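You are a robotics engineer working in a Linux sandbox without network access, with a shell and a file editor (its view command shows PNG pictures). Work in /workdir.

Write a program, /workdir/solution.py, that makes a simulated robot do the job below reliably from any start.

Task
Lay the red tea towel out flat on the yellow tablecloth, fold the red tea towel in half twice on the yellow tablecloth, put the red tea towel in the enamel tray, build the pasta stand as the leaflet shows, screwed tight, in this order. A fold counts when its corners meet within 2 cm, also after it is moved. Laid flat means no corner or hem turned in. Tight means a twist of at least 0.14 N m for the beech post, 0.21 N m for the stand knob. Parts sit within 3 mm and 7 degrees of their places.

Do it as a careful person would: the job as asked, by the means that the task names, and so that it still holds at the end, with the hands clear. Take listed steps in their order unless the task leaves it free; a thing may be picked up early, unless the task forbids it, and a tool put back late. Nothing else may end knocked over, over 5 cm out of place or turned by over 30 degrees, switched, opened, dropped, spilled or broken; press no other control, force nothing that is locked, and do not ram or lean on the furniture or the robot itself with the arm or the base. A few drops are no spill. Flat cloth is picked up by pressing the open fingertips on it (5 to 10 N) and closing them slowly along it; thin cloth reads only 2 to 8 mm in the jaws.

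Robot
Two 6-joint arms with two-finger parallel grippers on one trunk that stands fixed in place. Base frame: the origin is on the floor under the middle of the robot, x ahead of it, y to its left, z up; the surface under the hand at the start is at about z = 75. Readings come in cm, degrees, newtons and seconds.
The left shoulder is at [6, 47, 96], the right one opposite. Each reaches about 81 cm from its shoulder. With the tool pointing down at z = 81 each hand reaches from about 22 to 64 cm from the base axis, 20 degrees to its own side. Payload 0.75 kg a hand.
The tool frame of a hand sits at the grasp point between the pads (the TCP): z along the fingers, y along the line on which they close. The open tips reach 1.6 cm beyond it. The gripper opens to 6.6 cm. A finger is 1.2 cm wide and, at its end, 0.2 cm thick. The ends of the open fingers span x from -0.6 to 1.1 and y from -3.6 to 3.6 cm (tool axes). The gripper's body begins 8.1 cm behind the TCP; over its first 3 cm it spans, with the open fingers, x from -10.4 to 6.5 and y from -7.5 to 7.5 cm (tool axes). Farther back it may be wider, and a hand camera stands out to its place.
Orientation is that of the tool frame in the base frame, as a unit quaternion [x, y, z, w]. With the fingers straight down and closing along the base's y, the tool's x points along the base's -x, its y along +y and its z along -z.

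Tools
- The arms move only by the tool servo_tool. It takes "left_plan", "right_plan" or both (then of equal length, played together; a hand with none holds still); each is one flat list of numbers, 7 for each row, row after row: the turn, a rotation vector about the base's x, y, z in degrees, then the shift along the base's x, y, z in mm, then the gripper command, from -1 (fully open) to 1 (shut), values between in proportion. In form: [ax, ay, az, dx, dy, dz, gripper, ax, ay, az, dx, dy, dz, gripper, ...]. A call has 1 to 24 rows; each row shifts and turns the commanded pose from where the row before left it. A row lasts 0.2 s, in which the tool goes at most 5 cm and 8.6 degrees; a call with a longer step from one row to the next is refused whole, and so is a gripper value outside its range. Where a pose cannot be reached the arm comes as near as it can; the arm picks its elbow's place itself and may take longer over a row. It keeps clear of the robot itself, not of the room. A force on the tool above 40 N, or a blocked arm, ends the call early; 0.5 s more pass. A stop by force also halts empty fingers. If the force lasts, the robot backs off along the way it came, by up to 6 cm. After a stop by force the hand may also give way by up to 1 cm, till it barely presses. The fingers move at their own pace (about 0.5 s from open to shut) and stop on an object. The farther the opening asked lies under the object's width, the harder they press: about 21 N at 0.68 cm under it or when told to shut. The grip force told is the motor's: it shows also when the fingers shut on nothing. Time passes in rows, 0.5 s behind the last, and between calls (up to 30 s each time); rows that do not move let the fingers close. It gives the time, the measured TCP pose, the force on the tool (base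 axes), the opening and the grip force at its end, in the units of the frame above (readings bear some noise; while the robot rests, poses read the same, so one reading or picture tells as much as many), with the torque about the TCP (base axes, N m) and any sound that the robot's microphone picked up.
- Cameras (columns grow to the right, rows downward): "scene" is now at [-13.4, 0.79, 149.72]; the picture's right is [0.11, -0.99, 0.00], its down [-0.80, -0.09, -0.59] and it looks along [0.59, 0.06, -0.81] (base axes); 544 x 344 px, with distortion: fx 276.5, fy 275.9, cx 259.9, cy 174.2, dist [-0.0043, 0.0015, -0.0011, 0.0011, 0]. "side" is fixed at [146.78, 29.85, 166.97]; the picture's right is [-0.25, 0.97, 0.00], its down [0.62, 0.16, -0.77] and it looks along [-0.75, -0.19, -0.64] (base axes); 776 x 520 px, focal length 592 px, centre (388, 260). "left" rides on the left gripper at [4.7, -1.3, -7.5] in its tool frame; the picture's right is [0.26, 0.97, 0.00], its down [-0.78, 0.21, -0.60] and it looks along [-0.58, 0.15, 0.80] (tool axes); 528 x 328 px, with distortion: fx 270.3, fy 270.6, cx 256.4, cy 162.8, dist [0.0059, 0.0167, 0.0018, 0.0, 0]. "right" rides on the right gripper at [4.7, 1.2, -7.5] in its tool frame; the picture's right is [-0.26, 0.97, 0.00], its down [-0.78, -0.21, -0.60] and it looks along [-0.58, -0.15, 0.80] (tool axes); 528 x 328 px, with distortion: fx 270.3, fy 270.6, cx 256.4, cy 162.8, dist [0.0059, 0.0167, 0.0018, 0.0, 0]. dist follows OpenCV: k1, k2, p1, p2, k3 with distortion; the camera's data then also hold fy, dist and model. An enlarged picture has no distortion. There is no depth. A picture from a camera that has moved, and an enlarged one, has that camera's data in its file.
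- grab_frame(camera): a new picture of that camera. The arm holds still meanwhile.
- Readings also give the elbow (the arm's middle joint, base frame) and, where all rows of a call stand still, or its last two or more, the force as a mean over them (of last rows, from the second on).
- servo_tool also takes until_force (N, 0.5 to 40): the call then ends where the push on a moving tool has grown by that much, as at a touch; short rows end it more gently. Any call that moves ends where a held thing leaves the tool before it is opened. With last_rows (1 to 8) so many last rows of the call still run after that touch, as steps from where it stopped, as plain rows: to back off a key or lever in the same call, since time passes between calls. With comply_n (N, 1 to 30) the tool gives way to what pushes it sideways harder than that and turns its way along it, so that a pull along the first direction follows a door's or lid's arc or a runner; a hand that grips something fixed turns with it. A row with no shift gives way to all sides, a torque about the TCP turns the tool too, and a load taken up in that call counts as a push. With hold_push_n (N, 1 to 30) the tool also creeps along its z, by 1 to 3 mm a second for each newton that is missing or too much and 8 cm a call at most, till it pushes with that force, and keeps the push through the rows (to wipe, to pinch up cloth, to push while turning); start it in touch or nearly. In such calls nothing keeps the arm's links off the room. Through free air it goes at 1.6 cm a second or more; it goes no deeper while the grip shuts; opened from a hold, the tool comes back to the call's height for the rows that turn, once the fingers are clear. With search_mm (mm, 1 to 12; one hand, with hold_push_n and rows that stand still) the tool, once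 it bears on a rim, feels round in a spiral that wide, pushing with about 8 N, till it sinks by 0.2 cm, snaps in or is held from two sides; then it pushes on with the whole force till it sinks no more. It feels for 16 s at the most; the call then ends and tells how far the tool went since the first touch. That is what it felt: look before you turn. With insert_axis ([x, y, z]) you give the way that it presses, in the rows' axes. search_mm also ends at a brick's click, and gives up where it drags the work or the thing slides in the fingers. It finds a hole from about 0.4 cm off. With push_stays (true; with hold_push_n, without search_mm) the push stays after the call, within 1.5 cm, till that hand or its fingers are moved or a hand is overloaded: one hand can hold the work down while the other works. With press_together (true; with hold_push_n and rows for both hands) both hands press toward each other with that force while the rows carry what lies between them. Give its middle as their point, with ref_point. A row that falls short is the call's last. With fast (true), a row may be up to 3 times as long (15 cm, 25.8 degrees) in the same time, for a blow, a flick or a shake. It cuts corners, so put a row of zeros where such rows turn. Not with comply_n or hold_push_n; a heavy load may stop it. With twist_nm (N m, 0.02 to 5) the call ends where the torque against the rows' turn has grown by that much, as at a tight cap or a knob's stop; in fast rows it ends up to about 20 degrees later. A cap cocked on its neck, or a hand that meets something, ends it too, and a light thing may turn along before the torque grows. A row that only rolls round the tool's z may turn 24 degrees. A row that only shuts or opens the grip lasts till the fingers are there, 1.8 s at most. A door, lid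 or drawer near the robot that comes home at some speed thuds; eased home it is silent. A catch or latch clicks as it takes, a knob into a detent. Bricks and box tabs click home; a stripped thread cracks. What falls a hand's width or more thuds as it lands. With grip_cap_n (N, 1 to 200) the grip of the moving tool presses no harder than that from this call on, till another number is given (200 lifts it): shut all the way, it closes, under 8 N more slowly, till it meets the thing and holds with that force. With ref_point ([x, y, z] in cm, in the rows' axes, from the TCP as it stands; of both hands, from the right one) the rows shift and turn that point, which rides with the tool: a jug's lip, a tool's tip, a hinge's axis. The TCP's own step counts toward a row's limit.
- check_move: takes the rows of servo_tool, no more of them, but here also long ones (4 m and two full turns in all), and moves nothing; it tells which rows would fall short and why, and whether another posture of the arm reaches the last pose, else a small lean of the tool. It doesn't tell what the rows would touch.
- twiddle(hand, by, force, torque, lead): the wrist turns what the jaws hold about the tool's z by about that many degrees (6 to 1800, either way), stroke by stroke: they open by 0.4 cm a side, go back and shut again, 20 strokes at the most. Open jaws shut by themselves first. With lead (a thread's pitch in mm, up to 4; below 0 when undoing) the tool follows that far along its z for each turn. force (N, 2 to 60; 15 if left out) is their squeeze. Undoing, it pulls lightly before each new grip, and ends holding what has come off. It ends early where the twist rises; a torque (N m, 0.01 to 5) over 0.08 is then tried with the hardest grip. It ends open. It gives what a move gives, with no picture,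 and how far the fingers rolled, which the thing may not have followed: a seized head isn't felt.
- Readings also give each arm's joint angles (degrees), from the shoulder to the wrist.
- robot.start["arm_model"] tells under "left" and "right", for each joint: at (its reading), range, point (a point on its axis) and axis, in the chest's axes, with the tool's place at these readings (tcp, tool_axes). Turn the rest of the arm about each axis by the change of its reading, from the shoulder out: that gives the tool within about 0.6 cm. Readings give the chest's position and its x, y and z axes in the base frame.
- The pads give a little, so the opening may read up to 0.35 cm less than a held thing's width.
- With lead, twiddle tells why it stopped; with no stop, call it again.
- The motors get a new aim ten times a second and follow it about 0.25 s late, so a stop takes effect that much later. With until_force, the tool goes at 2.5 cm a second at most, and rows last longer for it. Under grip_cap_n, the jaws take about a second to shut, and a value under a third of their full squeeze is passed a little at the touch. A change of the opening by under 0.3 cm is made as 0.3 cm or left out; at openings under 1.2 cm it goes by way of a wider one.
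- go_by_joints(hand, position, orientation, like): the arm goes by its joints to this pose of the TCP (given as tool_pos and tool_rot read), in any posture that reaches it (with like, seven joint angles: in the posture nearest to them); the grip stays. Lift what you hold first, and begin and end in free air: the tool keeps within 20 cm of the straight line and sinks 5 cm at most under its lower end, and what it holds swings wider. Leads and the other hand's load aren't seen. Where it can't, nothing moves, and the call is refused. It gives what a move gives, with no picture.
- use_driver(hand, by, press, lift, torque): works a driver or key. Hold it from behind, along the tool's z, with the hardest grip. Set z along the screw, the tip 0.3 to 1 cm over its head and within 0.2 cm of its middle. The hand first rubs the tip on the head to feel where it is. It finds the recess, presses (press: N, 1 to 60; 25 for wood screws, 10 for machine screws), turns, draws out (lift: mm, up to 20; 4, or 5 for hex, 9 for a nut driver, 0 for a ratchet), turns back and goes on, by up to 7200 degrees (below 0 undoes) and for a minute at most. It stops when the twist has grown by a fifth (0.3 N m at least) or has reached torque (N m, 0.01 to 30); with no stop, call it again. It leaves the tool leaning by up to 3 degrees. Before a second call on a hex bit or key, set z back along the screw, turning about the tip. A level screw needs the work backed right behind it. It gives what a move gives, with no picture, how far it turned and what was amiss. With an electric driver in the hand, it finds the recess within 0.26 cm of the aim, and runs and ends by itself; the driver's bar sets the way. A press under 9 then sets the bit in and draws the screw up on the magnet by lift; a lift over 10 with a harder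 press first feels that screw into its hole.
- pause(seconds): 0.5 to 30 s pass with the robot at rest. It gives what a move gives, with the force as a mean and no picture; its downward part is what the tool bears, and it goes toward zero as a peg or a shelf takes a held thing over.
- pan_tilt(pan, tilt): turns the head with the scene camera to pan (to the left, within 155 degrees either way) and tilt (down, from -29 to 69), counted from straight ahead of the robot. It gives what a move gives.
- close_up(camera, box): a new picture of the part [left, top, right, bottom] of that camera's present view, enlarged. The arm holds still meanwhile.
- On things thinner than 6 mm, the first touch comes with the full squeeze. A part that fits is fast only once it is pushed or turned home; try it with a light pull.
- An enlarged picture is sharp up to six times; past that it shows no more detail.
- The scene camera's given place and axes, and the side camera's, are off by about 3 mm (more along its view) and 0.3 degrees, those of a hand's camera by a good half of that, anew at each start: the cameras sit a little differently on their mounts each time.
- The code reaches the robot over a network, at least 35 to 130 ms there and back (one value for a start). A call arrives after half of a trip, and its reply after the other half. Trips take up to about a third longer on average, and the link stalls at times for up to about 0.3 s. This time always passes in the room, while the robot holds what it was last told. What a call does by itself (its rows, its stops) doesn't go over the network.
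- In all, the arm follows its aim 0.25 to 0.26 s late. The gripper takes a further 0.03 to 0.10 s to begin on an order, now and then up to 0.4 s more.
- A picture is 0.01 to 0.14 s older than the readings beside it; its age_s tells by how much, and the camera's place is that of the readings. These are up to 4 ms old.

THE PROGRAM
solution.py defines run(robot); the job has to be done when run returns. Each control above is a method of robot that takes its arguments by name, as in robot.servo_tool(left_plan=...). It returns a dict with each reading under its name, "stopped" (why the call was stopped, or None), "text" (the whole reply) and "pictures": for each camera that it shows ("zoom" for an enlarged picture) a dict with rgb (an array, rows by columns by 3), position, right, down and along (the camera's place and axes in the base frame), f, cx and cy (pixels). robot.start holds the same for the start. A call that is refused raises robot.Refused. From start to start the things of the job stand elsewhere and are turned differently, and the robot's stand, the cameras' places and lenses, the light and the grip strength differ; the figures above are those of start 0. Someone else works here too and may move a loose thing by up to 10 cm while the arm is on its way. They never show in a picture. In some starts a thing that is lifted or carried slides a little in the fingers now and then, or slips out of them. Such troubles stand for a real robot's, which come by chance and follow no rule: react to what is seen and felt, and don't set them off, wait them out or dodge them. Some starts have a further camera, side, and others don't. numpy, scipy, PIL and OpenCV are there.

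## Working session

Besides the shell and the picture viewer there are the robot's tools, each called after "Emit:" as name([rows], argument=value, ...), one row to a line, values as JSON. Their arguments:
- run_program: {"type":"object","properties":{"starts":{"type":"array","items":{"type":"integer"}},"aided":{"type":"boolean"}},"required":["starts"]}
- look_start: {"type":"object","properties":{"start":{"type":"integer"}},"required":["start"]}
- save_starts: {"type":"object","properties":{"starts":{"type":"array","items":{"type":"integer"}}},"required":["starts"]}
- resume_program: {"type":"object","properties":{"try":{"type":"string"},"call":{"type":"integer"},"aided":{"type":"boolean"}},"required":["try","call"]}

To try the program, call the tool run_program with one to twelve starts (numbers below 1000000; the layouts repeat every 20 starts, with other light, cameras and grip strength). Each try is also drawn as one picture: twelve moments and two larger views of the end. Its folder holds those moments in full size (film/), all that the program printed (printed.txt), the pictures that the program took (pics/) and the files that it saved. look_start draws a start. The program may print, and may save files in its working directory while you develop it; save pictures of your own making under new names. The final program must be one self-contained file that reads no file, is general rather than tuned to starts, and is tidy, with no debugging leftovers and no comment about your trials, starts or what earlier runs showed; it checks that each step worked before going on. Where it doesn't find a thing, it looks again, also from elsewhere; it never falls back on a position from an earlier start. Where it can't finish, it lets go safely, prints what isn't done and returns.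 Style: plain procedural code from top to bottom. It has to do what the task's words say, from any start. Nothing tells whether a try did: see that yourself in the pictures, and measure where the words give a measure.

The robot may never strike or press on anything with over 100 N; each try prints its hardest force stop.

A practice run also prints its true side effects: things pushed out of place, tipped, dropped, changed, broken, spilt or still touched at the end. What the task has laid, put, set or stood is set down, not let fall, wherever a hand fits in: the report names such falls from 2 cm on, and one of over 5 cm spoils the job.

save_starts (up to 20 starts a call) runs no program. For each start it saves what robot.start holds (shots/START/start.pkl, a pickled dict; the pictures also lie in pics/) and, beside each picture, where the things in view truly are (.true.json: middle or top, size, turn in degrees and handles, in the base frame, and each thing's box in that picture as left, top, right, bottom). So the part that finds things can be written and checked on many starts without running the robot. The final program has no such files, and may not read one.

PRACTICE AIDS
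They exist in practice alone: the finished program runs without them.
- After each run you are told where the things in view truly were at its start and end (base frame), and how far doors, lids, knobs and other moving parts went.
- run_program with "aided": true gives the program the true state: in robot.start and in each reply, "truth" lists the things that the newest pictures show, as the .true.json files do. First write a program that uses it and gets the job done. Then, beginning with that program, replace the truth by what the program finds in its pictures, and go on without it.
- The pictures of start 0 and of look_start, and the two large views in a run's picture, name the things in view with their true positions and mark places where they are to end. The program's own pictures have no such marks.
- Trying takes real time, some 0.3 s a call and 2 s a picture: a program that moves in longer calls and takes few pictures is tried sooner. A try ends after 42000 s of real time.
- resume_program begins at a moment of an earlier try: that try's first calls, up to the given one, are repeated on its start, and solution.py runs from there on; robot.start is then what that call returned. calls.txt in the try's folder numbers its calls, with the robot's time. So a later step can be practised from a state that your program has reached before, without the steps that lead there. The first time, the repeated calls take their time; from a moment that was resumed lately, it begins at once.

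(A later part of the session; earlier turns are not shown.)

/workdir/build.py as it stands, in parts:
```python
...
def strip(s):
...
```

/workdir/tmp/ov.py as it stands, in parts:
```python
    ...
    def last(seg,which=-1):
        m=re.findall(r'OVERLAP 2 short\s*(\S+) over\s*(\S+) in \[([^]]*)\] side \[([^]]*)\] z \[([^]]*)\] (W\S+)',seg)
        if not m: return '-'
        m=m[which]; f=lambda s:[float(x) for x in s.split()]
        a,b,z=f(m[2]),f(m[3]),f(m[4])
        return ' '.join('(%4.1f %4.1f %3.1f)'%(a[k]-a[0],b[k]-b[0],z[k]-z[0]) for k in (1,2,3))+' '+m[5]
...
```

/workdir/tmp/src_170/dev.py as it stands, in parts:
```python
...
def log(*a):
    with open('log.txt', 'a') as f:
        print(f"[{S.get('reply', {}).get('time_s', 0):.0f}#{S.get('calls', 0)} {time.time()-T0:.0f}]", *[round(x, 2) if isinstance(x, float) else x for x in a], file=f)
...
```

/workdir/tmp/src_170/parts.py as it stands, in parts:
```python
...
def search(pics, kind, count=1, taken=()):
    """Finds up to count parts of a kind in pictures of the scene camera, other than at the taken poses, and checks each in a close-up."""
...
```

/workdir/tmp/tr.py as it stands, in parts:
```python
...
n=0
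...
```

Emit:
run_program(starts=[415,418,430,431,432,433,434,435,436,437,441,442], aided=true)

```text
start 415: the program ran to its end; ended at 691 s after 379 calls; force stops 0; side effects: none; picture: runs/170_start415/film.png
truly, at the start (base frame, cm): red tea towel middle [42.2, 25.4, 75.9], its own corners [[24.9, 30.6, 75.1], [24.9, 17.2, 75.1], [59.9, 22.0, 75.1], [56.0, 35.9, 75.1]], 51% lying open; yellow tablecloth top [58.6, 16.1, 75.0], turned -90.0 degrees; towel tray top [37.7, 53.9, 75.4], turned -94.0 degrees; marble foot middle [50.1, 3.1, 77.6], turned -90.0 degrees; walnut hub middle [34.6, 5.1, 77.0], turned -90.0 degrees; brass washer middle [49.1, -12.9, 76.9], turned -90.0 degrees; drying rod middle [36.1, -2.4, 77.1], turned -90.0 degrees; drying rod middle [36.1, -6.2, 77.1], turned -90.0 degrees; drying rod middle [36.1, -10.0, 77.1], turned -90.0 degrees; drying rod middle [36.1, -13.8, 77.1], turned -90.0 degrees; drying rod middle [36.1, -17.6, 77.1], turned -90.0 degrees; drying rod middle [36.1, -21.4, 77.1], turned -90.0 degrees; drying rod middle [36.1, -25.2, 77.1], turned -90.0 degrees; drying rod middle [36.1, -29.0, 77.1], turned -90.0 degrees; beech post middle [55.6, -17.8, 77.7], turned 0.0 degrees; stand knob middle [49.1, -20.9, 77.4], turned -90.0 degrees
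truly, at the end (base frame, cm): red tea towel middle [35.8, 56.3, 75.8], its own corners [[46.0, 61.1, 76.2], [45.2, 62.6, 76.2], [44.9, 62.4, 76.3], [44.8, 62.6, 76.4]], 28% lying open; yellow tablecloth top [58.6, 16.1, 75.0], turned -90.0 degrees; towel tray top [37.4, 53.8, 75.4], turned -94.0 degrees; marble foot middle [50.1, 3.1, 77.6], turned -90.0 degrees; walnut hub middle [34.6, 5.1, 77.0], turned -90.0 degrees; brass washer middle [49.1, -12.9, 76.9], turned -90.0 degrees; drying rod middle [36.1, -2.4, 77.1], turned -90.0 degrees; drying rod middle [36.1, -6.2, 77.1], turned -90.0 degrees; drying rod middle [36.1, -10.0, 77.1], turned -90.0 degrees; drying rod middle [36.1, -13.8, 77.1], turned -90.0 degrees; drying rod middle [36.1, -17.6, 77.1], turned -90.0 degrees; drying rod middle [36.1, -21.4, 77.1], turned -90.0 degrees; drying rod middle [36.1, -25.2, 77.1], turned -90.0 degrees; drying rod middle [36.1, -29.0, 77.1], turned -90.0 degrees; beech post middle [55.6, -17.8, 77.7], turned 0.0 degrees; stand knob middle [49.1, -20.9, 77.4], turned -90.0 degrees
Trying again: the towel does not lie flat.
The folded towel is in the tray and the pasta stand is built.

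start 418: the program ran to its end; ended at 690 s after 399 calls; force stops 0; side effects: none; picture: runs/170_start418/film.png
truly, at the start (base frame, cm): red tea towel middle [46.9, 29.4, 75.9], its own corners [[29.8, 34.6, 75.1], [29.6, 21.4, 75.1], [64.5, 25.8, 75.1], [61.0, 39.8, 75.1]], 52% lying open; yellow tablecloth top [58.6, 21.1, 75.0], turned -90.0 degrees; towel tray top [41.7, 56.5, 75.4], turned -95.0 degrees; marble foot middle [50.1, 8.1, 77.6], turned -90.0 degrees; walnut hub middle [34.6, 10.1, 77.0], turned -90.0 degrees; brass washer middle [49.1, -7.9, 76.9], turned -90.0 degrees; drying rod middle [36.1, 2.6, 77.1], turned -90.0 degrees; drying rod middle [36.1, -1.2, 77.1], turned -90.0 degrees; drying rod middle [36.1, -5.0, 77.1], turned -90.0 degrees; drying rod middle [36.1, -8.8, 77.1], turned -90.0 degrees; drying rod middle [36.1, -12.6, 77.1], turned -90.0 degrees; drying rod middle [36.1, -16.4, 77.1], turned -90.0 degrees; drying rod middle [36.1, -20.2, 77.1], turned -90.0 degrees; drying rod middle [36.1, -24.0, 77.1], turned -90.0 degrees; beech post middle [55.6, -12.8, 77.7], turned 0.0 degrees; stand knob middle [49.1, -15.9, 77.4], turned -90.0 degrees
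truly, at the end (base frame, cm): red tea towel middle [40.5, 59.3, 75.8], its own corners [[51.0, 63.5, 76.1], [50.1, 65.5, 75.8], [49.6, 65.1, 75.8], [50.0, 65.1, 76.3]], 27% lying open; yellow tablecloth top [58.6, 21.1, 75.0], turned -90.0 degrees; towel tray top [41.8, 56.7, 75.4], turned -94.0 degrees; marble foot middle [49.8, 4.1, 77.6], turned -89.0 degrees; walnut hub middle [34.3, 5.8, 77.0], turned -89.0 degrees; brass washer middle [49.0, -11.9, 76.9], turned -89.0 degrees; drying rod middle [35.9, -1.7, 77.1], turned -89.0 degrees; drying rod middle [35.9, -5.5, 77.1], turned -89.0 degrees; drying rod middle [36.0, -9.3, 77.1], turned -89.0 degrees; drying rod middle [36.0, -13.1, 77.1], turned -89.0 degrees; drying rod middle [36.1, -16.9, 77.1], turned -89.0 degrees; drying rod middle [36.1, -20.7, 77.1], turned -89.0 degrees; drying rod middle [36.2, -24.5, 77.1], turned -89.0 degrees; drying rod middle [36.3, -28.3, 77.1], turned -89.0 degrees; beech post middle [55.6, -16.7, 77.7], turned 1.0 degrees; stand knob middle [49.1, -19.9, 77.4], turned -89.0 degrees
The folded towel is in the tray and the pasta stand is built.

start 430: the program ran to its end; ended at 976 s after 524 calls; force stops 0; side effects: none; picture: runs/170_start430/film.png
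truly, at the start (base frame, cm): red tea towel middle [44.8, 18.8, 75.9], its own corners [[28.4, 26.0, 75.1], [26.4, 12.9, 75.1], [62.0, 13.3, 75.1], [59.8, 27.6, 75.1]], 52% lying open; yellow tablecloth top [58.6, 11.1, 75.0], turned -90.0 degrees; towel tray top [41.8, 47.4, 75.4], turned -86.0 degrees; marble foot middle [50.1, -1.9, 77.6], turned -90.0 degrees; walnut hub middle [34.6, 0.1, 77.0], turned -90.0 degrees; brass washer middle [49.1, -17.9, 76.9], turned -90.0 degrees; drying rod middle [36.1, -7.4, 77.1], turned -90.0 degrees; drying rod middle [36.1, -11.2, 77.1], turned -90.0 degrees; drying rod middle [36.1, -15.0, 77.1], turned -90.0 degrees; drying rod middle [36.1, -18.8, 77.1], turned -90.0 degrees; drying rod middle [36.1, -22.6, 77.1], turned -90.0 degrees; drying rod middle [36.1, -26.4, 77.1], turned -90.0 degrees; drying rod middle [36.1, -30.2, 77.1], turned -90.0 degrees; drying rod middle [36.1, -34.0, 77.1], turned -90.0 degrees; beech post middle [55.6, -22.8, 77.7], turned 0.0 degrees; stand knob middle [49.1, -25.9, 77.4], turned -90.0 degrees
truly, at the end (base frame, cm): red tea towel middle [46.9, 22.4, 75.2], its own corners [[66.2, 8.7, 75.1], [59.7, 30.7, 75.1], [28.3, 35.5, 76.0], [28.9, 8.6, 75.6]], 98% lying open; yellow tablecloth top [58.6, 11.1, 75.0], turned -90.0 degrees; towel tray top [41.6, 47.2, 75.4], turned -86.0 degrees; marble foot middle [50.1, -1.9, 77.6], turned -90.0 degrees; walnut hub middle [34.6, 0.1, 77.0], turned -90.0 degrees; brass washer middle [49.1, -17.9, 76.9], turned -90.0 degrees; drying rod middle [36.1, -7.4, 77.1], turned -90.0 degrees; drying rod middle [36.1, -11.2, 77.1], turned -90.0 degrees; drying rod middle [36.1, -15.0, 77.1], turned -90.0 degrees; drying rod middle [36.1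, -18.8, 77.1], turned -90.0 degrees; drying rod middle [36.1, -22.6, 77.1], turned -90.0 degrees; drying rod middle [36.1, -26.4, 77.1], turned -90.0 degrees; drying rod middle [36.1, -30.2, 77.1], turned -90.0 degrees; drying rod middle [36.1, -34.0, 77.1], turned -90.0 degrees; beech post middle [55.6, -22.8, 77.7], turned 0.0 degrees; stand knob middle [49.1, -25.9, 77.4], turned -90.0 degrees
Trying again: the towel does not lie flat.
Trying again: the towel does not lie flat.
Trying again: the towel does not lie flat.
Trying again: the towel does not lie flat.
Trying again: a hand did not get hold of the towel.
Trying again: a hand did not get hold of the towel.
Trying again: the towel does not lie flat.
Gave up laying the towel flat, folding it twice and putting it in the tray, because the towel does not lie flat.
Not done: laying the towel flat, folding it twice and putting it in the tray.

start 431: the program ran to its end; ended at 817 s after 445 calls; force stops 0; side effects: none; picture: runs/170_start431/film.png
truly, at the start (base frame, cm): red tea towel middle [43.0, 24.6, 76.1], its own corners [[25.3, 29.0, 75.1], [26.4, 16.0, 75.1], [60.8, 22.0, 75.1], [56.5, 35.7, 75.1]], 48% lying open; yellow tablecloth top [58.6, 16.1, 75.0], turned -90.0 degrees; towel tray top [41.4, 50.8, 75.4], turned -88.0 degrees; marble foot middle [50.1, 3.1, 77.6], turned -90.0 degrees; walnut hub middle [32.1, 5.6, 77.0], turned 169.0 degrees; brass washer middle [49.1, -12.9, 76.9], turned -90.0 degrees; drying rod middle [36.1, -2.4, 77.1], turned -90.0 degrees; drying rod middle [36.1, -6.2, 77.1], turned -90.0 degrees; drying rod middle [36.1, -10.0, 77.1], turned -90.0 degrees; drying rod middle [36.1, -13.8, 77.1], turned -90.0 degrees; drying rod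 middle [36.1, -17.6, 77.1], turned -90.0 degrees; drying rod middle [36.1, -21.4, 77.1], turned -90.0 degrees; drying rod middle [36.1, -25.2, 77.1], turned -90.0 degrees; drying rod middle [36.1, -29.0, 77.1], turned -90.0 degrees; beech post middle [55.6, -17.8, 77.7], turned 0.0 degrees; stand knob middle [49.1, -20.9, 77.4], turned -90.0 degrees
truly, at the end (base frame, cm): red tea towel middle [40.0, 53.3, 75.8], its own corners [[49.4, 59.9, 76.2], [48.8, 60.1, 75.5], [48.3, 60.1, 76.0], [48.1, 60.3, 76.1]], 26% lying open; yellow tablecloth top [58.6, 16.1, 75.0], turned -90.0 degrees; towel tray top [41.0, 50.7, 75.4], turned -88.0 degrees; marble foot middle [50.1, 3.1, 77.6], turned -90.0 degrees; walnut hub middle [32.1, 5.6, 77.0], turned 169.0 degrees; brass washer middle [49.1, -12.9, 76.9], turned -90.0 degrees; drying rod middle [36.1, -2.4, 77.1], turned -90.0 degrees; drying rod middle [36.1, -6.2, 77.1], turned -90.0 degrees; drying rod middle [36.1, -10.0, 77.1], turned -90.0 degrees; drying rod middle [36.1, -13.8, 77.1], turned -90.0 degrees; drying rod middle [36.1, -17.6, 77.1], turned -90.0 degrees; drying rod middle [36.1, -21.4, 77.1], turned -90.0 degrees; drying rod middle [36.1, -25.2, 77.1], turned -90.0 degrees; drying rod middle [36.1, -29.0, 77.1], turned -90.0 degrees; beech post middle [55.6, -17.8, 77.7], turned 0.0 degrees; stand knob middle [49.1, -20.9, 77.4], turned -90.0 degrees
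Trying again: the towel does not lie flat.
The folded towel is in the tray and the pasta stand is built.

start 432: the program ran to its end; ended at 1049 s after 560 calls; force stops 0; side effects: none; picture: runs/170_start432/film.png
truly, at the start (base frame, cm): red tea towel middle [41.4, 25.3, 75.9], its own corners [[23.9, 29.8, 75.1], [24.5, 16.4, 75.1], [59.3, 22.5, 75.1], [54.8, 36.4, 75.1]], 51% lying open; yellow tablecloth top [58.6, 16.1, 75.0], turned -90.0 degrees; towel tray top [39.7, 45.4, 75.4], turned -90.0 degrees; marble foot middle [50.1, 3.1, 77.6], turned -90.0 degrees; walnut hub middle [34.6, 5.1, 77.0], turned -90.0 degrees; brass washer middle [49.1, -12.9, 76.9], turned -90.0 degrees; drying rod middle [36.1, -2.4, 77.1], turned -90.0 degrees; drying rod middle [36.1, -6.2, 77.1], turned -90.0 degrees; drying rod middle [36.1, -10.0, 77.1], turned -90.0 degrees; drying rod middle [36.1, -13.8, 77.1], turned -90.0 degrees; drying rod middle [36.1, -17.6, 77.1], turned -90.0 degrees; drying rod middle [36.1, -21.4, 77.1], turned -90.0 degrees; drying rod middle [36.1, -25.2, 77.1], turned -90.0 degrees; drying rod middle [36.1, -29.0, 77.1], turned -90.0 degrees; beech post middle [55.6, -17.8, 77.7], turned 0.0 degrees; stand knob middle [49.1, -20.9, 77.4], turned -90.0 degrees
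truly, at the end (base frame, cm): red tea towel middle [53.9, 23.1, 76.5], its own corners [[47.6, 21.3, 77.3], [38.0, 19.5, 75.1], [49.2, 26.9, 77.4], [62.8, 33.6, 75.8]], 35% lying open; yellow tablecloth top [58.6, 16.1, 75.0], turned -90.0 degrees; towel tray top [40.2, 45.0, 75.4], turned -90.0 degrees; marble foot middle [50.1, 3.1, 77.6], turned -90.0 degrees; walnut hub middle [34.6, 5.1, 77.0], turned -90.0 degrees; brass washer middle [49.1, -12.9, 76.9], turned -90.0 degrees; drying rod middle [36.1, -2.4, 77.1], turned -90.0 degrees; drying rod middle [36.1, -6.2, 77.1], turned -90.0 degrees; drying rod middle [36.1, -10.0, 77.1], turned -90.0 degrees; drying rod middle [36.1, -13.8, 77.1], turned -90.0 degrees; drying rod middle [36.1, -17.6, 77.1], turned -90.0 degrees; drying rod middle [36.1, -21.4, 77.1], turned -90.0 degrees; drying rod middle [36.1, -25.2, 77.1], turned -90.0 degrees; drying rod middle [36.1, -29.0, 77.1], turned -90.0 degrees; beech post middle [55.6, -17.7, 77.7], turned 0.0 degrees; stand knob middle [49.1, -20.9, 77.4], turned -90.0 degrees
Trying again: the towel does not lie flat.
Trying again: the towel does not lie flat.
Trying again: the towel does not lie flat.
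Trying again: the towel does not lie flat.
Trying again: a hand did not get hold of the towel.
Trying again: the towel slipped from a hand.
Trying again: the towel slipped from the hand.
Gave up laying the towel flat, folding it twice and putting it in the tray, because a hand did not get hold of the towel.
Not done: laying the towel flat, folding it twice and putting it in the tray.

start 433: the program ran to its end; ended at 609 s after 326 calls; force stops 0; side effects: none; picture: runs/170_start433/film.png
truly, at the start (base frame, cm): red tea towel middle [41.8, 27.0, 76.1], its own corners [[24.7, 33.5, 75.1], [24.2, 20.6, 75.1], [59.2, 22.1, 75.1], [56.5, 36.4, 75.1]], 49% lying open; yellow tablecloth top [58.6, 16.1, 75.0], turned -90.0 degrees; towel tray top [40.6, 49.4, 75.4], turned -82.0 degrees; marble foot middle [50.1, 3.1, 77.6], turned -90.0 degrees; walnut hub middle [34.6, 5.1, 77.0], turned -90.0 degrees; brass washer middle [49.1, -12.9, 76.9], turned -90.0 degrees; drying rod middle [36.1, -2.4, 77.1], turned -90.0 degrees; drying rod middle [36.1, -6.2, 77.1], turned -90.0 degrees; drying rod middle [36.1, -10.0, 77.1], turned -90.0 degrees; drying rod middle [36.1, -13.8, 77.1], turned -90.0 degrees; drying rod middle [36.1, -17.6, 77.1], turned -90.0 degrees; drying rod middle [36.1, -21.4, 77.1], turned -90.0 degrees; drying rod middle [36.1, -25.2, 77.1], turned -90.0 degrees; drying rod middle [36.1, -29.0, 77.1], turned -90.0 degrees; beech post middle [55.6, -17.8, 77.7], turned 0.0 degrees; stand knob middle [49.1, -20.9, 77.4], turned -90.0 degrees
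truly, at the end (base frame, cm): red tea towel middle [40.2, 50.5, 75.9], its own corners [[49.4, 55.4, 76.4], [48.5, 58.3, 75.5], [48.4, 58.0, 75.7], [47.2, 58.5, 76.4]], 27% lying open; yellow tablecloth top [58.6, 16.1, 75.0], turned -90.0 degrees; towel tray top [41.8, 48.5, 75.4], turned -82.0 degrees; marble foot middle [50.1, 3.1, 77.6], turned -90.0 degrees; walnut hub middle [34.6, 5.1, 77.0], turned -90.0 degrees; brass washer middle [49.1, -12.9, 76.9], turned -90.0 degrees; drying rod middle [36.1, -2.4, 77.1], turned -90.0 degrees; drying rod middle [36.1, -6.2, 77.1], turned -90.0 degrees; drying rod middle [36.1, -10.0, 77.1], turned -90.0 degrees; drying rod middle [36.1, -13.8, 77.1], turned -90.0 degrees; drying rod middle [36.1, -17.6, 77.1], turned -90.0 degrees; drying rod middle [36.1, -21.4, 77.1], turned -90.0 degrees; drying rod middle [36.1, -25.2, 77.1], turned -90.0 degrees; drying rod middle [36.1, -29.0, 77.1], turned -90.0 degrees; beech post middle [55.6, -17.8, 77.7], turned 0.0 degrees; stand knob middle [49.1, -20.9, 77.4], turned -90.0 degrees
The folded towel is in the tray and the pasta stand is built.

start 434: the program ran to its end; ended at 652 s after 343 calls; force stops 0; side effects: none; picture: runs/170_start434/film.png
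truly, at the start (base frame, cm): red tea towel middle [43.2, 25.0, 76.0], its own corners [[26.9, 33.0, 75.1], [24.8, 19.8, 75.1], [60.1, 18.1, 75.1], [58.8, 32.9, 75.1]], 51% lying open; yellow tablecloth top [58.6, 16.1, 75.0], turned -90.0 degrees; towel tray top [36.7, 45.5, 75.4], turned -89.0 degrees; marble foot middle [50.1, 3.1, 77.6], turned -90.0 degrees; walnut hub middle [34.6, 5.1, 77.0], turned -90.0 degrees; brass washer middle [49.1, -12.9, 76.9], turned -90.0 degrees; drying rod middle [36.1, -2.4, 77.1], turned -90.0 degrees; drying rod middle [36.1, -6.2, 77.1], turned -90.0 degrees; drying rod middle [36.1, -10.0, 77.1], turned -90.0 degrees; drying rod middle [36.1, -13.8, 77.1], turned -90.0 degrees; drying rod middle [36.1, -17.6, 77.1], turned -90.0 degrees; drying rod middle [36.1, -21.4, 77.1], turned -90.0 degrees; drying rod middle [36.1, -25.2, 77.1], turned -90.0 degrees; drying rod middle [36.1, -29.0, 77.1], turned -90.0 degrees; beech post middle [55.6, -17.8, 77.7], turned 0.0 degrees; stand knob middle [49.1, -20.9, 77.4], turned -90.0 degrees
truly, at the end (base frame, cm): red tea towel middle [35.3, 47.9, 75.8], its own corners [[44.4, 53.8, 76.3], [44.5, 54.7, 75.5], [43.8, 54.7, 75.7], [43.4, 55.1, 75.8]], 27% lying open; yellow tablecloth top [58.6, 16.1, 75.0], turned -90.0 degrees; towel tray top [36.5, 45.6, 75.4], turned -89.0 degrees; marble foot middle [50.1, 3.1, 77.6], turned -90.0 degrees; walnut hub middle [34.6, 5.1, 77.0], turned -90.0 degrees; brass washer middle [49.1, -12.9, 76.9], turned -90.0 degrees; drying rod middle [36.1, -2.4, 77.1], turned -90.0 degrees; drying rod middle [36.1, -6.2, 77.1], turned -90.0 degrees; drying rod middle [36.1, -10.0, 77.1], turned -90.0 degrees; drying rod middle [36.1,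 -13.8, 77.1], turned -90.0 degrees; drying rod middle [36.1, -17.6, 77.1], turned -90.0 degrees; drying rod middle [36.1, -21.4, 77.1], turned -90.0 degrees; drying rod middle [36.1, -25.2, 77.1], turned -90.0 degrees; drying rod middle [36.1, -29.0, 77.1], turned -90.0 degrees; beech post middle [55.6, -17.8, 77.7], turned 0.0 degrees; stand knob middle [49.1, -20.9, 77.4], turned -90.0 degrees
The folded towel is in the tray and the pasta stand is built.

start 435: the program ran to its end; ended at 747 s after 425 calls; force stops 0; side effects: none; picture: runs/170_start435/film.png
truly, at the start (base frame, cm): red tea towel middle [42.2, 25.4, 75.9], its own corners [[24.9, 30.6, 75.1], [24.9, 17.2, 75.1], [59.9, 22.0, 75.1], [56.0, 35.9, 75.1]], 51% lying open; yellow tablecloth top [58.6, 16.1, 75.0], turned -90.0 degrees; towel tray top [37.7, 53.9, 75.4], turned -94.0 degrees; marble foot middle [50.1, 3.1, 77.6], turned -90.0 degrees; walnut hub middle [34.6, 5.1, 77.0], turned -90.0 degrees; brass washer middle [49.1, -12.9, 76.9], turned -90.0 degrees; drying rod middle [36.1, -2.4, 77.1], turned -90.0 degrees; drying rod middle [36.1, -6.2, 77.1], turned -90.0 degrees; drying rod middle [36.1, -10.0, 77.1], turned -90.0 degrees; drying rod middle [36.1, -13.8, 77.1], turned -90.0 degrees; drying rod middle [36.1, -17.6, 77.1], turned -90.0 degrees; drying rod middle [36.1, -21.4, 77.1], turned -90.0 degrees; drying rod middle [36.1, -25.2, 77.1], turned -90.0 degrees; drying rod middle [36.1, -29.0, 77.1], turned -90.0 degrees; beech post middle [55.6, -17.8, 77.7], turned 0.0 degrees; stand knob middle [49.1, -20.9, 77.4], turned -90.0 degrees
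truly, at the end (base frame, cm): red tea towel middle [34.7, 22.6, 74.9], its own corners [[55.2, 33.5, 75.1], [46.8, 11.9, 75.7], [19.8, 12.0, 70.6], [21.4, 33.0, 71.9]], 77% lying open; yellow tablecloth top [58.6, 16.1, 75.0], turned -90.0 degrees; towel tray top [37.4, 53.6, 75.4], turned -94.0 degrees; marble foot middle [50.1, 3.1, 77.6], turned -90.0 degrees; walnut hub middle [34.6, 5.1, 77.0], turned -90.0 degrees; brass washer middle [49.1, -12.9, 76.9], turned -90.0 degrees; drying rod middle [36.1, -2.4, 77.1], turned -90.0 degrees; drying rod middle [36.1, -6.2, 77.1], turned -90.0 degrees; drying rod middle [36.1, -10.0, 77.1], turned -90.0 degrees; drying rod middle [36.1, -13.8, 77.1], turned -90.0 degrees; drying rod middle [36.1, -17.6, 77.1], turned -90.0 degrees; drying rod middle [36.1, -21.4, 77.1], turned -90.0 degrees; drying rod middle [36.1, -25.2, 77.1], turned -90.0 degrees; drying rod middle [36.1, -29.0, 77.1], turned -90.0 degrees; beech post middle [55.6, -17.8, 77.7], turned 0.0 degrees; stand knob middle [49.1, -20.9, 77.4], turned -90.0 degrees
Trying again: the towel does not lie flat.
Trying again: the towel does not lie flat.
Trying again: the towel does not lie flat.
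Trying again: the towel does not lie flat.
Trying again: the towel does not lie flat.
Trying again: the towel does not lie flat.
Trying again: the towel does not lie flat.
Gave up laying the towel flat, folding it twice and putting it in the tray, because a hand did not get hold of the towel.
Not done: laying the towel flat, folding it twice and putting it in the tray.

start 436: the program ran to its end; ended at 655 s after 382 calls; force stops 0; side effects: none; picture: runs/170_start436/film.png
truly, at the start (base frame, cm): red tea towel middle [42.5, 25.8, 76.1], its own corners [[25.9, 33.3, 75.1], [24.6, 20.5, 75.1], [59.5, 19.3, 75.1], [58.1, 34.1, 75.1]], 48% lying open; yellow tablecloth top [58.6, 16.1, 75.0], turned -90.0 degrees; towel tray top [38.9, 52.1, 75.4], turned -83.0 degrees; marble foot middle [50.1, 3.1, 77.6], turned -90.0 degrees; walnut hub middle [34.6, 5.1, 77.0], turned -90.0 degrees; brass washer middle [49.1, -12.9, 76.9], turned -90.0 degrees; drying rod middle [36.1, -2.4, 77.1], turned -90.0 degrees; drying rod middle [36.1, -6.2, 77.1], turned -90.0 degrees; drying rod middle [36.1, -10.0, 77.1], turned -90.0 degrees; drying rod middle [36.1, -13.8, 77.1], turned -90.0 degrees; drying rod middle [36.1, -17.6, 77.1], turned -90.0 degrees; drying rod middle [36.1, -21.4, 77.1], turned -90.0 degrees; drying rod middle [36.1, -25.2, 77.1], turned -90.0 degrees; drying rod middle [36.1, -29.0, 77.1], turned -90.0 degrees; beech post middle [55.6, -17.8, 77.7], turned 0.0 degrees; stand knob middle [49.1, -20.9, 77.4], turned -90.0 degrees
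truly, at the end (base frame, cm): red tea towel middle [37.1, 53.8, 75.9], its own corners [[45.8, 60.6, 76.3], [45.3, 61.8, 76.4], [44.7, 61.6, 76.4], [44.3, 61.7, 77.1]], 28% lying open; yellow tablecloth top [58.6, 16.1, 75.0], turned -90.0 degrees; towel tray top [38.9, 51.5, 75.4], turned -82.0 degrees; marble foot middle [49.9, 3.1, 77.6], turned -90.0 degrees; walnut hub middle [34.3, 5.0, 77.0], turned -90.0 degrees; brass washer middle [49.0, -12.9, 76.9], turned -90.0 degrees; drying rod middle [35.9, -2.6, 77.1], turned -90.0 degrees; drying rod middle [35.9, -6.4, 77.1], turned -90.0 degrees; drying rod middle [35.9, -10.2, 77.1], turned -90.0 degrees; drying rod middle [36.0, -14.0, 77.1], turned -90.0 degrees; drying rod middle [36.0, -17.8, 77.1], turned -90.0 degrees; drying rod middle [36.0, -21.6, 77.1], turned -90.0 degrees; drying rod middle [36.0, -25.4, 77.1], turned -90.0 degrees; drying rod middle [36.1, -29.2, 77.1], turned -90.0 degrees; beech post middle [55.4, -17.7, 77.7], turned 0.0 degrees; stand knob middle [49.0, -20.9, 77.4], turned -90.0 degrees
Trying again: the towel does not lie flat.
The folded towel is in the tray and the pasta stand is built.

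start 437: the program ran to its end; ended at 665 s after 352 calls; force stops 0; side effects: none; picture: runs/170_start437/film.png
truly, at the start (base frame, cm): red tea towel middle [39.3, 22.4, 76.1], its own corners [[22.5, 29.3, 75.1], [21.6, 16.4, 75.1], [56.5, 17.0, 75.1], [54.3, 31.4, 75.1]], 48% lying open; yellow tablecloth top [58.6, 11.1, 75.0], turned -90.0 degrees; towel tray top [41.0, 42.7, 75.4], turned -98.0 degrees; marble foot middle [50.1, -1.9, 77.6], turned -90.0 degrees; walnut hub middle [34.6, 0.1, 77.0], turned -90.0 degrees; brass washer middle [49.1, -17.9, 76.9], turned -90.0 degrees; drying rod middle [36.1, -7.4, 77.1], turned -90.0 degrees; drying rod middle [36.1, -11.2, 77.1], turned -90.0 degrees; drying rod middle [36.1, -15.0, 77.1], turned -90.0 degrees; drying rod middle [36.1, -18.8, 77.1], turned -90.0 degrees; drying rod middle [36.1, -22.6, 77.1], turned -90.0 degrees; drying rod middle [36.1, -26.4, 77.1], turned -90.0 degrees; drying rod middle [36.1, -30.2, 77.1], turned -90.0 degrees; drying rod middle [36.1, -34.0, 77.1], turned -90.0 degrees; beech post middle [55.6, -22.8, 77.7], turned 0.0 degrees; stand knob middle [49.1, -25.9, 77.4], turned -90.0 degrees
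truly, at the end (base frame, cm): red tea towel middle [40.4, 44.1, 75.8], its own corners [[50.3, 48.5, 76.6], [50.8, 48.2, 75.5], [50.3, 48.3, 75.7], [49.7, 49.2, 75.8]], 27% lying open; yellow tablecloth top [58.6, 11.1, 75.0], turned -90.0 degrees; towel tray top [40.9, 42.6, 75.4], turned -99.0 degrees; marble foot middle [50.1, -1.9, 77.6], turned -90.0 degrees; walnut hub middle [34.6, 0.1, 77.0], turned -90.0 degrees; brass washer middle [49.1, -17.9, 76.9], turned -90.0 degrees; drying rod middle [36.1, -7.4, 77.1], turned -90.0 degrees; drying rod middle [36.1, -11.2, 77.1], turned -90.0 degrees; drying rod middle [36.1, -15.0, 77.1], turned -90.0 degrees; drying rod middle [36.1, -18.8, 77.1], turned -90.0 degrees; drying rod middle [36.1, -22.6, 77.1], turned -90.0 degrees; drying rod middle [36.1, -26.4, 77.1], turned -90.0 degrees; drying rod middle [36.1, -30.2, 77.1], turned -90.0 degrees; drying rod middle [36.1, -34.0, 77.1], turned -90.0 degrees; beech post middle [55.6, -22.8, 77.7], turned 0.0 degrees; stand knob middle [49.1, -25.9, 77.4], turned -90.0 degrees
The folded towel is in the tray and the pasta stand is built.

start 441: the program ran to its end; ended at 843 s after 486 calls; force stops 0; side effects: none; picture: runs/170_start441/film.png
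truly, at the start (base frame, cm): red tea towel middle [44.4, 25.1, 75.9], its own corners [[26.8, 29.2, 75.1], [27.8, 15.8, 75.1], [62.3, 22.8, 75.1], [57.6, 36.5, 75.1]], 52% lying open; yellow tablecloth top [58.6, 16.1, 75.0], turned -90.0 degrees; towel tray top [38.9, 52.2, 75.4], turned -88.0 degrees; marble foot middle [50.1, 3.1, 77.6], turned -90.0 degrees; walnut hub middle [34.6, 5.1, 77.0], turned -90.0 degrees; brass washer middle [49.1, -12.9, 76.9], turned -90.0 degrees; drying rod middle [36.1, -2.4, 77.1], turned -90.0 degrees; drying rod middle [36.1, -6.2, 77.1], turned -90.0 degrees; drying rod middle [36.1, -10.0, 77.1], turned -90.0 degrees; drying rod middle [36.1, -13.8, 77.1], turned -90.0 degrees; drying rod middle [36.1, -17.6, 77.1], turned -90.0 degrees; drying rod middle [36.1, -21.4, 77.1], turned -90.0 degrees; drying rod middle [36.1, -25.2, 77.1], turned -90.0 degrees; drying rod middle [36.1, -29.0, 77.1], turned -90.0 degrees; beech post middle [55.6, -17.8, 77.7], turned 0.0 degrees; stand knob middle [49.1, -20.9, 77.4], turned -90.0 degrees
truly, at the end (base frame, cm): red tea towel middle [37.6, 54.3, 75.8], its own corners [[47.8, 60.5, 76.3], [44.7, 59.4, 75.5], [45.8, 60.9, 76.1], [46.0, 61.0, 76.6]], 27% lying open; yellow tablecloth top [58.6, 16.1, 75.0], turned -90.0 degrees; towel tray top [39.2, 51.7, 75.4], turned -88.0 degrees; marble foot middle [50.1, 3.1, 77.6], turned -90.0 degrees; walnut hub middle [34.6, 5.1, 77.0], turned -90.0 degrees; brass washer middle [49.1, -12.9, 76.9], turned -90.0 degrees; drying rod middle [36.1, -2.4, 77.1], turned -90.0 degrees; drying rod middle [36.1, -6.2, 77.1], turned -90.0 degrees; drying rod middle [36.1, -10.0, 77.1], turned -90.0 degrees; drying rod middle [36.1,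 -13.8, 77.1], turned -90.0 degrees; drying rod middle [36.1, -17.6, 77.1], turned -90.0 degrees; drying rod middle [36.1, -21.4, 77.1], turned -90.0 degrees; drying rod middle [36.1, -25.2, 77.1], turned -90.0 degrees; drying rod middle [36.1, -29.0, 77.1], turned -90.0 degrees; beech post middle [55.6, -17.8, 77.7], turned 0.0 degrees; stand knob middle [49.1, -20.9, 77.4], turned -90.0 degrees
Trying again: the towel does not lie flat.
Trying again: the towel does not lie flat.
Trying again: the towel does not lie flat.
The folded towel is in the tray and the pasta stand is built.

start 442: the program ran to its end; ended at 635 s after 356 calls; force stops 0; side effects: none; picture: runs/170_start442/film.png
truly, at the start (base frame, cm): red tea towel middle [39.4, 23.3, 76.2], its own corners [[22.1, 29.7, 75.1], [22.0, 16.5, 75.1], [56.8, 18.7, 75.1], [54.0, 33.0, 75.1]], 48% lying open; yellow tablecloth top [58.6, 16.1, 75.0], turned -90.0 degrees; towel tray top [41.1, 51.1, 75.4], turned -90.0 degrees; marble foot middle [50.1, 3.1, 77.6], turned -90.0 degrees; walnut hub middle [34.6, 5.1, 77.0], turned -90.0 degrees; brass washer middle [49.1, -12.9, 76.9], turned -90.0 degrees; drying rod middle [36.1, -2.4, 77.1], turned -90.0 degrees; drying rod middle [36.1, -6.2, 77.1], turned -90.0 degrees; drying rod middle [36.1, -10.0, 77.1], turned -90.0 degrees; drying rod middle [36.1, -13.8, 77.1], turned -90.0 degrees; drying rod middle [36.1, -17.6, 77.1], turned -90.0 degrees; drying rod middle [36.1, -21.4, 77.1], turned -90.0 degrees; drying rod middle [36.1, -25.2, 77.1], turned -90.0 degrees; drying rod middle [36.1, -29.0, 77.1], turned -90.0 degrees; beech post middle [55.6, -17.8, 77.7], turned 0.0 degrees; stand knob middle [49.1, -20.9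, 77.4], turned -90.0 degrees
truly, at the end (base frame, cm): red tea towel middle [40.9, 52.1, 75.8], its own corners [[50.0, 57.8, 76.2], [50.1, 58.8, 75.5], [49.6, 58.6, 75.7], [49.4, 59.0, 75.8]], 27% lying open; yellow tablecloth top [58.6, 16.1, 75.0], turned -90.0 degrees; towel tray top [41.8, 50.3, 75.4], turned -90.0 degrees; marble foot middle [49.9, 3.0, 77.6], turned -90.0 degrees; walnut hub middle [34.4, 5.0, 77.0], turned -90.0 degrees; brass washer middle [49.0, -13.0, 76.9], turned -90.0 degrees; drying rod middle [35.9, -2.6, 77.1], turned -90.0 degrees; drying rod middle [35.9, -6.4, 77.1], turned -90.0 degrees; drying rod middle [36.0, -10.2, 77.1], turned -90.0 degrees; drying rod middle [36.0, -14.0, 77.1], turned -90.0 degrees; drying rod middle [36.0, -17.8, 77.1], turned -90.0 degrees; drying rod middle [36.0, -21.6, 77.1], turned -90.0 degrees; drying rod middle [36.0, -25.4, 77.1], turned -90.0 degrees; drying rod middle [36.1, -29.2, 77.1], turned -90.0 degrees; beech post middle [55.5, -17.8, 77.7], turned 0.0 degrees; stand knob middle [49.0, -21.0, 77.4], turned -90.0 degrees
The folded towel is in the tray and the pasta stand is built.
```

```bash
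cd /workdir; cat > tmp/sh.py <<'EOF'
# sh.py RUN..: one line per shake
import sys,glob,re,numpy as np
def nums(s): return [float(x) for x in re.findall(r'-?\d+\.?\d*(?:e[-+]\d+)?',s)]
for run in sys.argv[1:]:
  for d in sorted(glob.glob(f'/workdir/runs/{run}*')):
    out=[];st='';g=None;sp=None;last=None
    for l in open(d+'/log.txt'):
        t=l.split('] ',1)[-1].strip(); n=re.search(r'#(\d+)',l)
        if t.startswith('STEPPED'): st+='s'
        elif t.startswith('ROPE'): st+='R'
        elif t.startswith('TIP OUT'): st+='T'
        elif t.startswith('pinched left'): g='/'.join('%.1f'%float(x) for x in re.findall(r' o([\d.]+)',t)[::-1]); at=n[1]
        elif t.startswith('hang left'): y=[nums(x)[1] for x in re.findall(r'(?:left|right) \[([^\]]*)\]',t)]; sp=y[0]-y[1]
        elif t.startswith('flat?'): last=nums(t)
        elif t.startswith('AGAIN') or 'checkpoint flat' in t or 'checkpoint failed' in t:
            if 'flat' in t and g: out.append('#%s %s %s sp%.0f sh %s cut %s a%.2f%s'%(at,st,g,sp or 0,'/'.join('%.1f'%x for x in last[:4]),'/'.join('%.1f'%x for x in last[4:8]),last[8],' OK'*('checkpoint' in t)))
            else: out.append('%s %s %s'%(st,g,t[6:34]))
            st='';g=None
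            if 'checkpoint' in t: break
    for k,o in enumerate(out): print(d.split('start')[-1] if k==0 else '   ',o)
EOF
python3 tmp/sh.py 170; for r in 164 165 167 168 169; do echo $r $(python3 tmp/sh.py $r | grep -c "^[0-9].*OK") of $(python3 tmp/sh.py $r | grep -c "^[0-9]") "later OK" $(python3 tmp/sh.py $r | grep -c "^ .*OK") of $(python3 tmp/sh.py $r | grep -c "^ "); done
```

```text
415 #77  0.3/0.5 sp19 sh 0.6/0.1/6.1/4.2 cut 0.5/0.5/9.0/0.1 a0.87
    #116  0.3/0.3 sp18 sh 0.4/-0.3/0.4/0.9 cut 0.4/0.3/0.8/0.3 a0.96 OK
418 #99  0.3/0.2 sp18 sh 0.4/0.1/0.7/0.2 cut 0.6/0.1/0.1/0.5 a0.96 OK
430 #77  0.3/0.3 sp18 sh 0.6/0.2/3.3/5.1 cut 0.3/0.2/0.2/0.2 a0.86
    #110  0.3/0.2 sp17 sh 0.4/0.1/7.7/6.9 cut 0.2/0.4/0.5/0.3 a0.77
    #150  0.3/0.3 sp16 sh 2.9/0.4/4.1/5.9 cut 0.2/0.5/0.4/0.1 a0.84
    #189  0.5/0.2 sp20 sh 3.5/0.3/0.7/1.1 cut 0.4/0.4/0.3/0.9 a0.91
    RRR 0.2/0.2 a hand did not get hold of t
    RRRR 0.2/0.2 a hand did not get hold of t
    #408 RRR 0.2/0.2 sp25 sh 0.8/-0.2/5.3/0.8 cut 0.2/0.7/9.0/0.7 a0.93
     0.3/0.2 oint failed
431 #77  0.4/0.3 sp22 sh 0.5/8.2/1.9/1.8 cut 0.1/0.2/0.6/0.4 a0.77
    #160 s 0.2/0.2 sp24 sh 0.6/-0.3/0.4/0.3 cut 0.3/0.2/0.3/0.6 a0.97 OK
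432 #82  0.3/0.6 sp19 sh 1.3/4.1/4.0/5.2 cut 1.1/0.3/2.2/0.5 a0.83
    #128  0.3/0.2 sp18 sh 0.4/-0.3/4.1/0.4 cut 1.3/0.6/9.0/0.2 a0.94
    #167  0.2/0.3 sp24 sh 0.7/-0.0/3.5/1.0 cut 1.2/0.5/2.1/0.2 a0.93
    #261  0.2/0.3 sp23 sh 1.7/1.6/4.0/0.9 cut 1.0/0.8/2.2/0.3 a0.91
    R 0.3/0.2 a hand did not get hold of t
    RR 1.2/0.2 the towel slipped from a han
    RRR 0.2/0.2 the towel slipped from the h
    R None oint failed
433 #76  0.3/0.3 sp19 sh 0.9/1.4/1.4/2.2 cut 0.4/0.6/0.3/0.4 a0.91 OK
434 #76  0.3/0.2 sp19 sh 0.1/-0.3/1.0/0.5 cut 0.7/0.2/0.3/0.1 a0.96 OK
435 #75  0.3/0.2 sp19 sh 0.3/1.7/10.4/1.9 cut 0.4/0.7/9.0/0.1 a0.78
    #117  0.3/0.3 sp25 sh 4.2/-0.1/0.8/0.1 cut 9.0/0.5/0.3/0.3 a0.96
    #160  0.3/0.3 sp24 sh 1.2/-0.7/0.7/0.6 cut 0.0/1.7/0.1/0.8 a0.91
    #203  0.6/0.3 sp23 sh 3.5/0.9/0.9/1.0 cut 0.1/0.4/0.2/0.5 a0.92
    #270 RR 0.2/0.3 sp17 sh 3.5/15.0/2.8/8.2 cut 0.3/1.7/0.3/0.0 a0.54
    #321  0.5/0.3 sp17 sh 4.5/5.0/0.9/7.9 cut 0.6/0.4/0.5/0.4 a0.75
    #373  0.3/1.1 sp18 sh 8.7/4.5/3.8/7.6 cut 0.3/0.3/0.6/0.8 a0.67
     None oint failed
436 #80  0.3/0.3 sp22 sh 0.9/0.2/2.3/2.6 cut 0.2/0.1/0.5/0.1 a0.92
    #116  0.3/0.3 sp24 sh 1.0/0.2/1.0/0.5 cut 0.6/0.2/0.2/0.5 a0.94 OK
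437 #93  0.3/0.3 sp24 sh 0.4/0.1/1.3/0.8 cut 0.2/0.2/0.0/0.3 a0.95 OK
441 #78  0.3/0.4 sp20 sh 0.3/-0.0/2.2/3.9 cut 0.6/0.4/0.2/0.2 a0.91
    #116  0.3/1.3 sp18 sh 4.5/-0.4/2.5/4.0 cut 13.3/0.4/0.2/0.8 a0.91
    #154  0.5/0.2 sp19 sh 3.5/2.7/0.6/0.9 cut 0.3/0.6/0.3/0.2 a0.91
    #194 T 0.3/0.4 sp23 sh 0.9/0.4/2.0/0.8 cut 0.6/0.1/0.3/0.1 a0.95 OK
442 #88  0.3/1.4 sp22 sh 0.9/0.5/1.9/1.0 cut 0.2/0.3/0.1/0.4 a0.93 OK
164 2 of 12 later OK 10 of 15
165 3 of 12 later OK 8 of 12
167 4 of 12 later OK 7 of 14
168 7 of 12 later OK 5 of 8
169 6 of 12 later OK 4 of 17
```

```bash
cd /workdir; for s in 170_start433 170_start442 168_start408 168_start409; do echo $s; grep -E "checkpoint flat|\] (seen|drawn|pinched) [0-9]" runs/$s/log.txt | grep -B1 -A7 "checkpoint flat" | sed 's/ seen (.*//' | cut -c1-130 | awk '!s[substr($0, index($0,"]"), 60)]++'; done
```

```text
170_start433
[182#100 327] seen 25.8 11.2 75.1 | 63.5 13.4 75.1 | 59.7 39.8 75.1 | 23.5 37.5 75.1 | open 0.99 top 76.8
[182#100 327] checkpoint flat
[197#111 362] seen 21.1 18.4 69.1 | 53.2 12.6 75.1 | 57.0 39.8 75.1 | 21.3 42.4 72.7 | open 0.93 top 76.7
[214#120 404] seen 22.2 17.9 54.6 | 38.8 12.2 75.1 | 42.8 39.1 75.1 | 20.9 44.2 58.1 | open 0.58 top 75.6
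[231#129 449] pinched 22.3 17.1 54.6 | 35.3 13.2 75.2 | 39.5 39.0 75.2 | 20.2 44.2 57.9 | open 0.49 top 76.8 
[241#134 477] seen 24.8 13.6 75.1 | 47.6 13.2 87.3 | 49.4 40.0 86.8 | 25.3 41.1 75.5 | open 0.66 top 89.0
[241#134 477] drawn 24.8 13.6 75.1 | 47.6 13.2 87.3 | 49.4 40.0 86.8 | 25.3 41.1 75.5 | open 0.66 top 89.0 
170_start442
[197#115 345] seen 25.5 13.7 75.7 | 63.4 12.3 75.1 | 62.9 40.2 75.1 | 25.8 40.5 75.1 | open 1.0 top 75.7
[197#115 345] checkpoint flat
[212#126 378] seen 21.5 18.1 69.1 | 53.1 12.3 75.1 | 56.6 39.6 75.1 | 20.9 45.1 72.9 | open 0.95 top 75.6
[227#135 413] seen 21.8 16.4 57.7 | 42.1 12.6 75.1 | 44.2 39.9 75.1 | 21.3 43.2 59.8 | open 0.63 top 75.7
[244#145 459] pinched 22.0 15.2 58.6 | 38.8 13.2 75.1 | 40.8 39.5 75.1 | 21.3 42.5 59.8 | open 0.55 top 77.0 
[254#150 492] seen 23.6 15.1 75.7 | 47.7 13.6 87.2 | 48.9 39.5 86.9 | 25.4 42.4 75.1 | open 0.67 top 89.2
[254#150 492] drawn 23.6 15.1 75.7 | 47.7 13.6 87.2 | 48.9 39.5 86.9 | 25.4 42.4 75.1 | open 0.67 top 89.2 
168_start408
[368#207 812] seen 29.0 16.9 76.8 | 65.4 15.1 75.1 | 64.0 42.9 75.2 | 26.6 42.0 75.1 | open 1.0 top 76.8
[368#207 812] checkpoint flat
168_start409
[213#121 418] seen 24.9 15.1 75.2 | 62.7 15.2 75.1 | 61.0 43.0 75.1 | 23.3 41.5 75.1 | open 1.0 top 76.3
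[213#121 418] checkpoint flat
```

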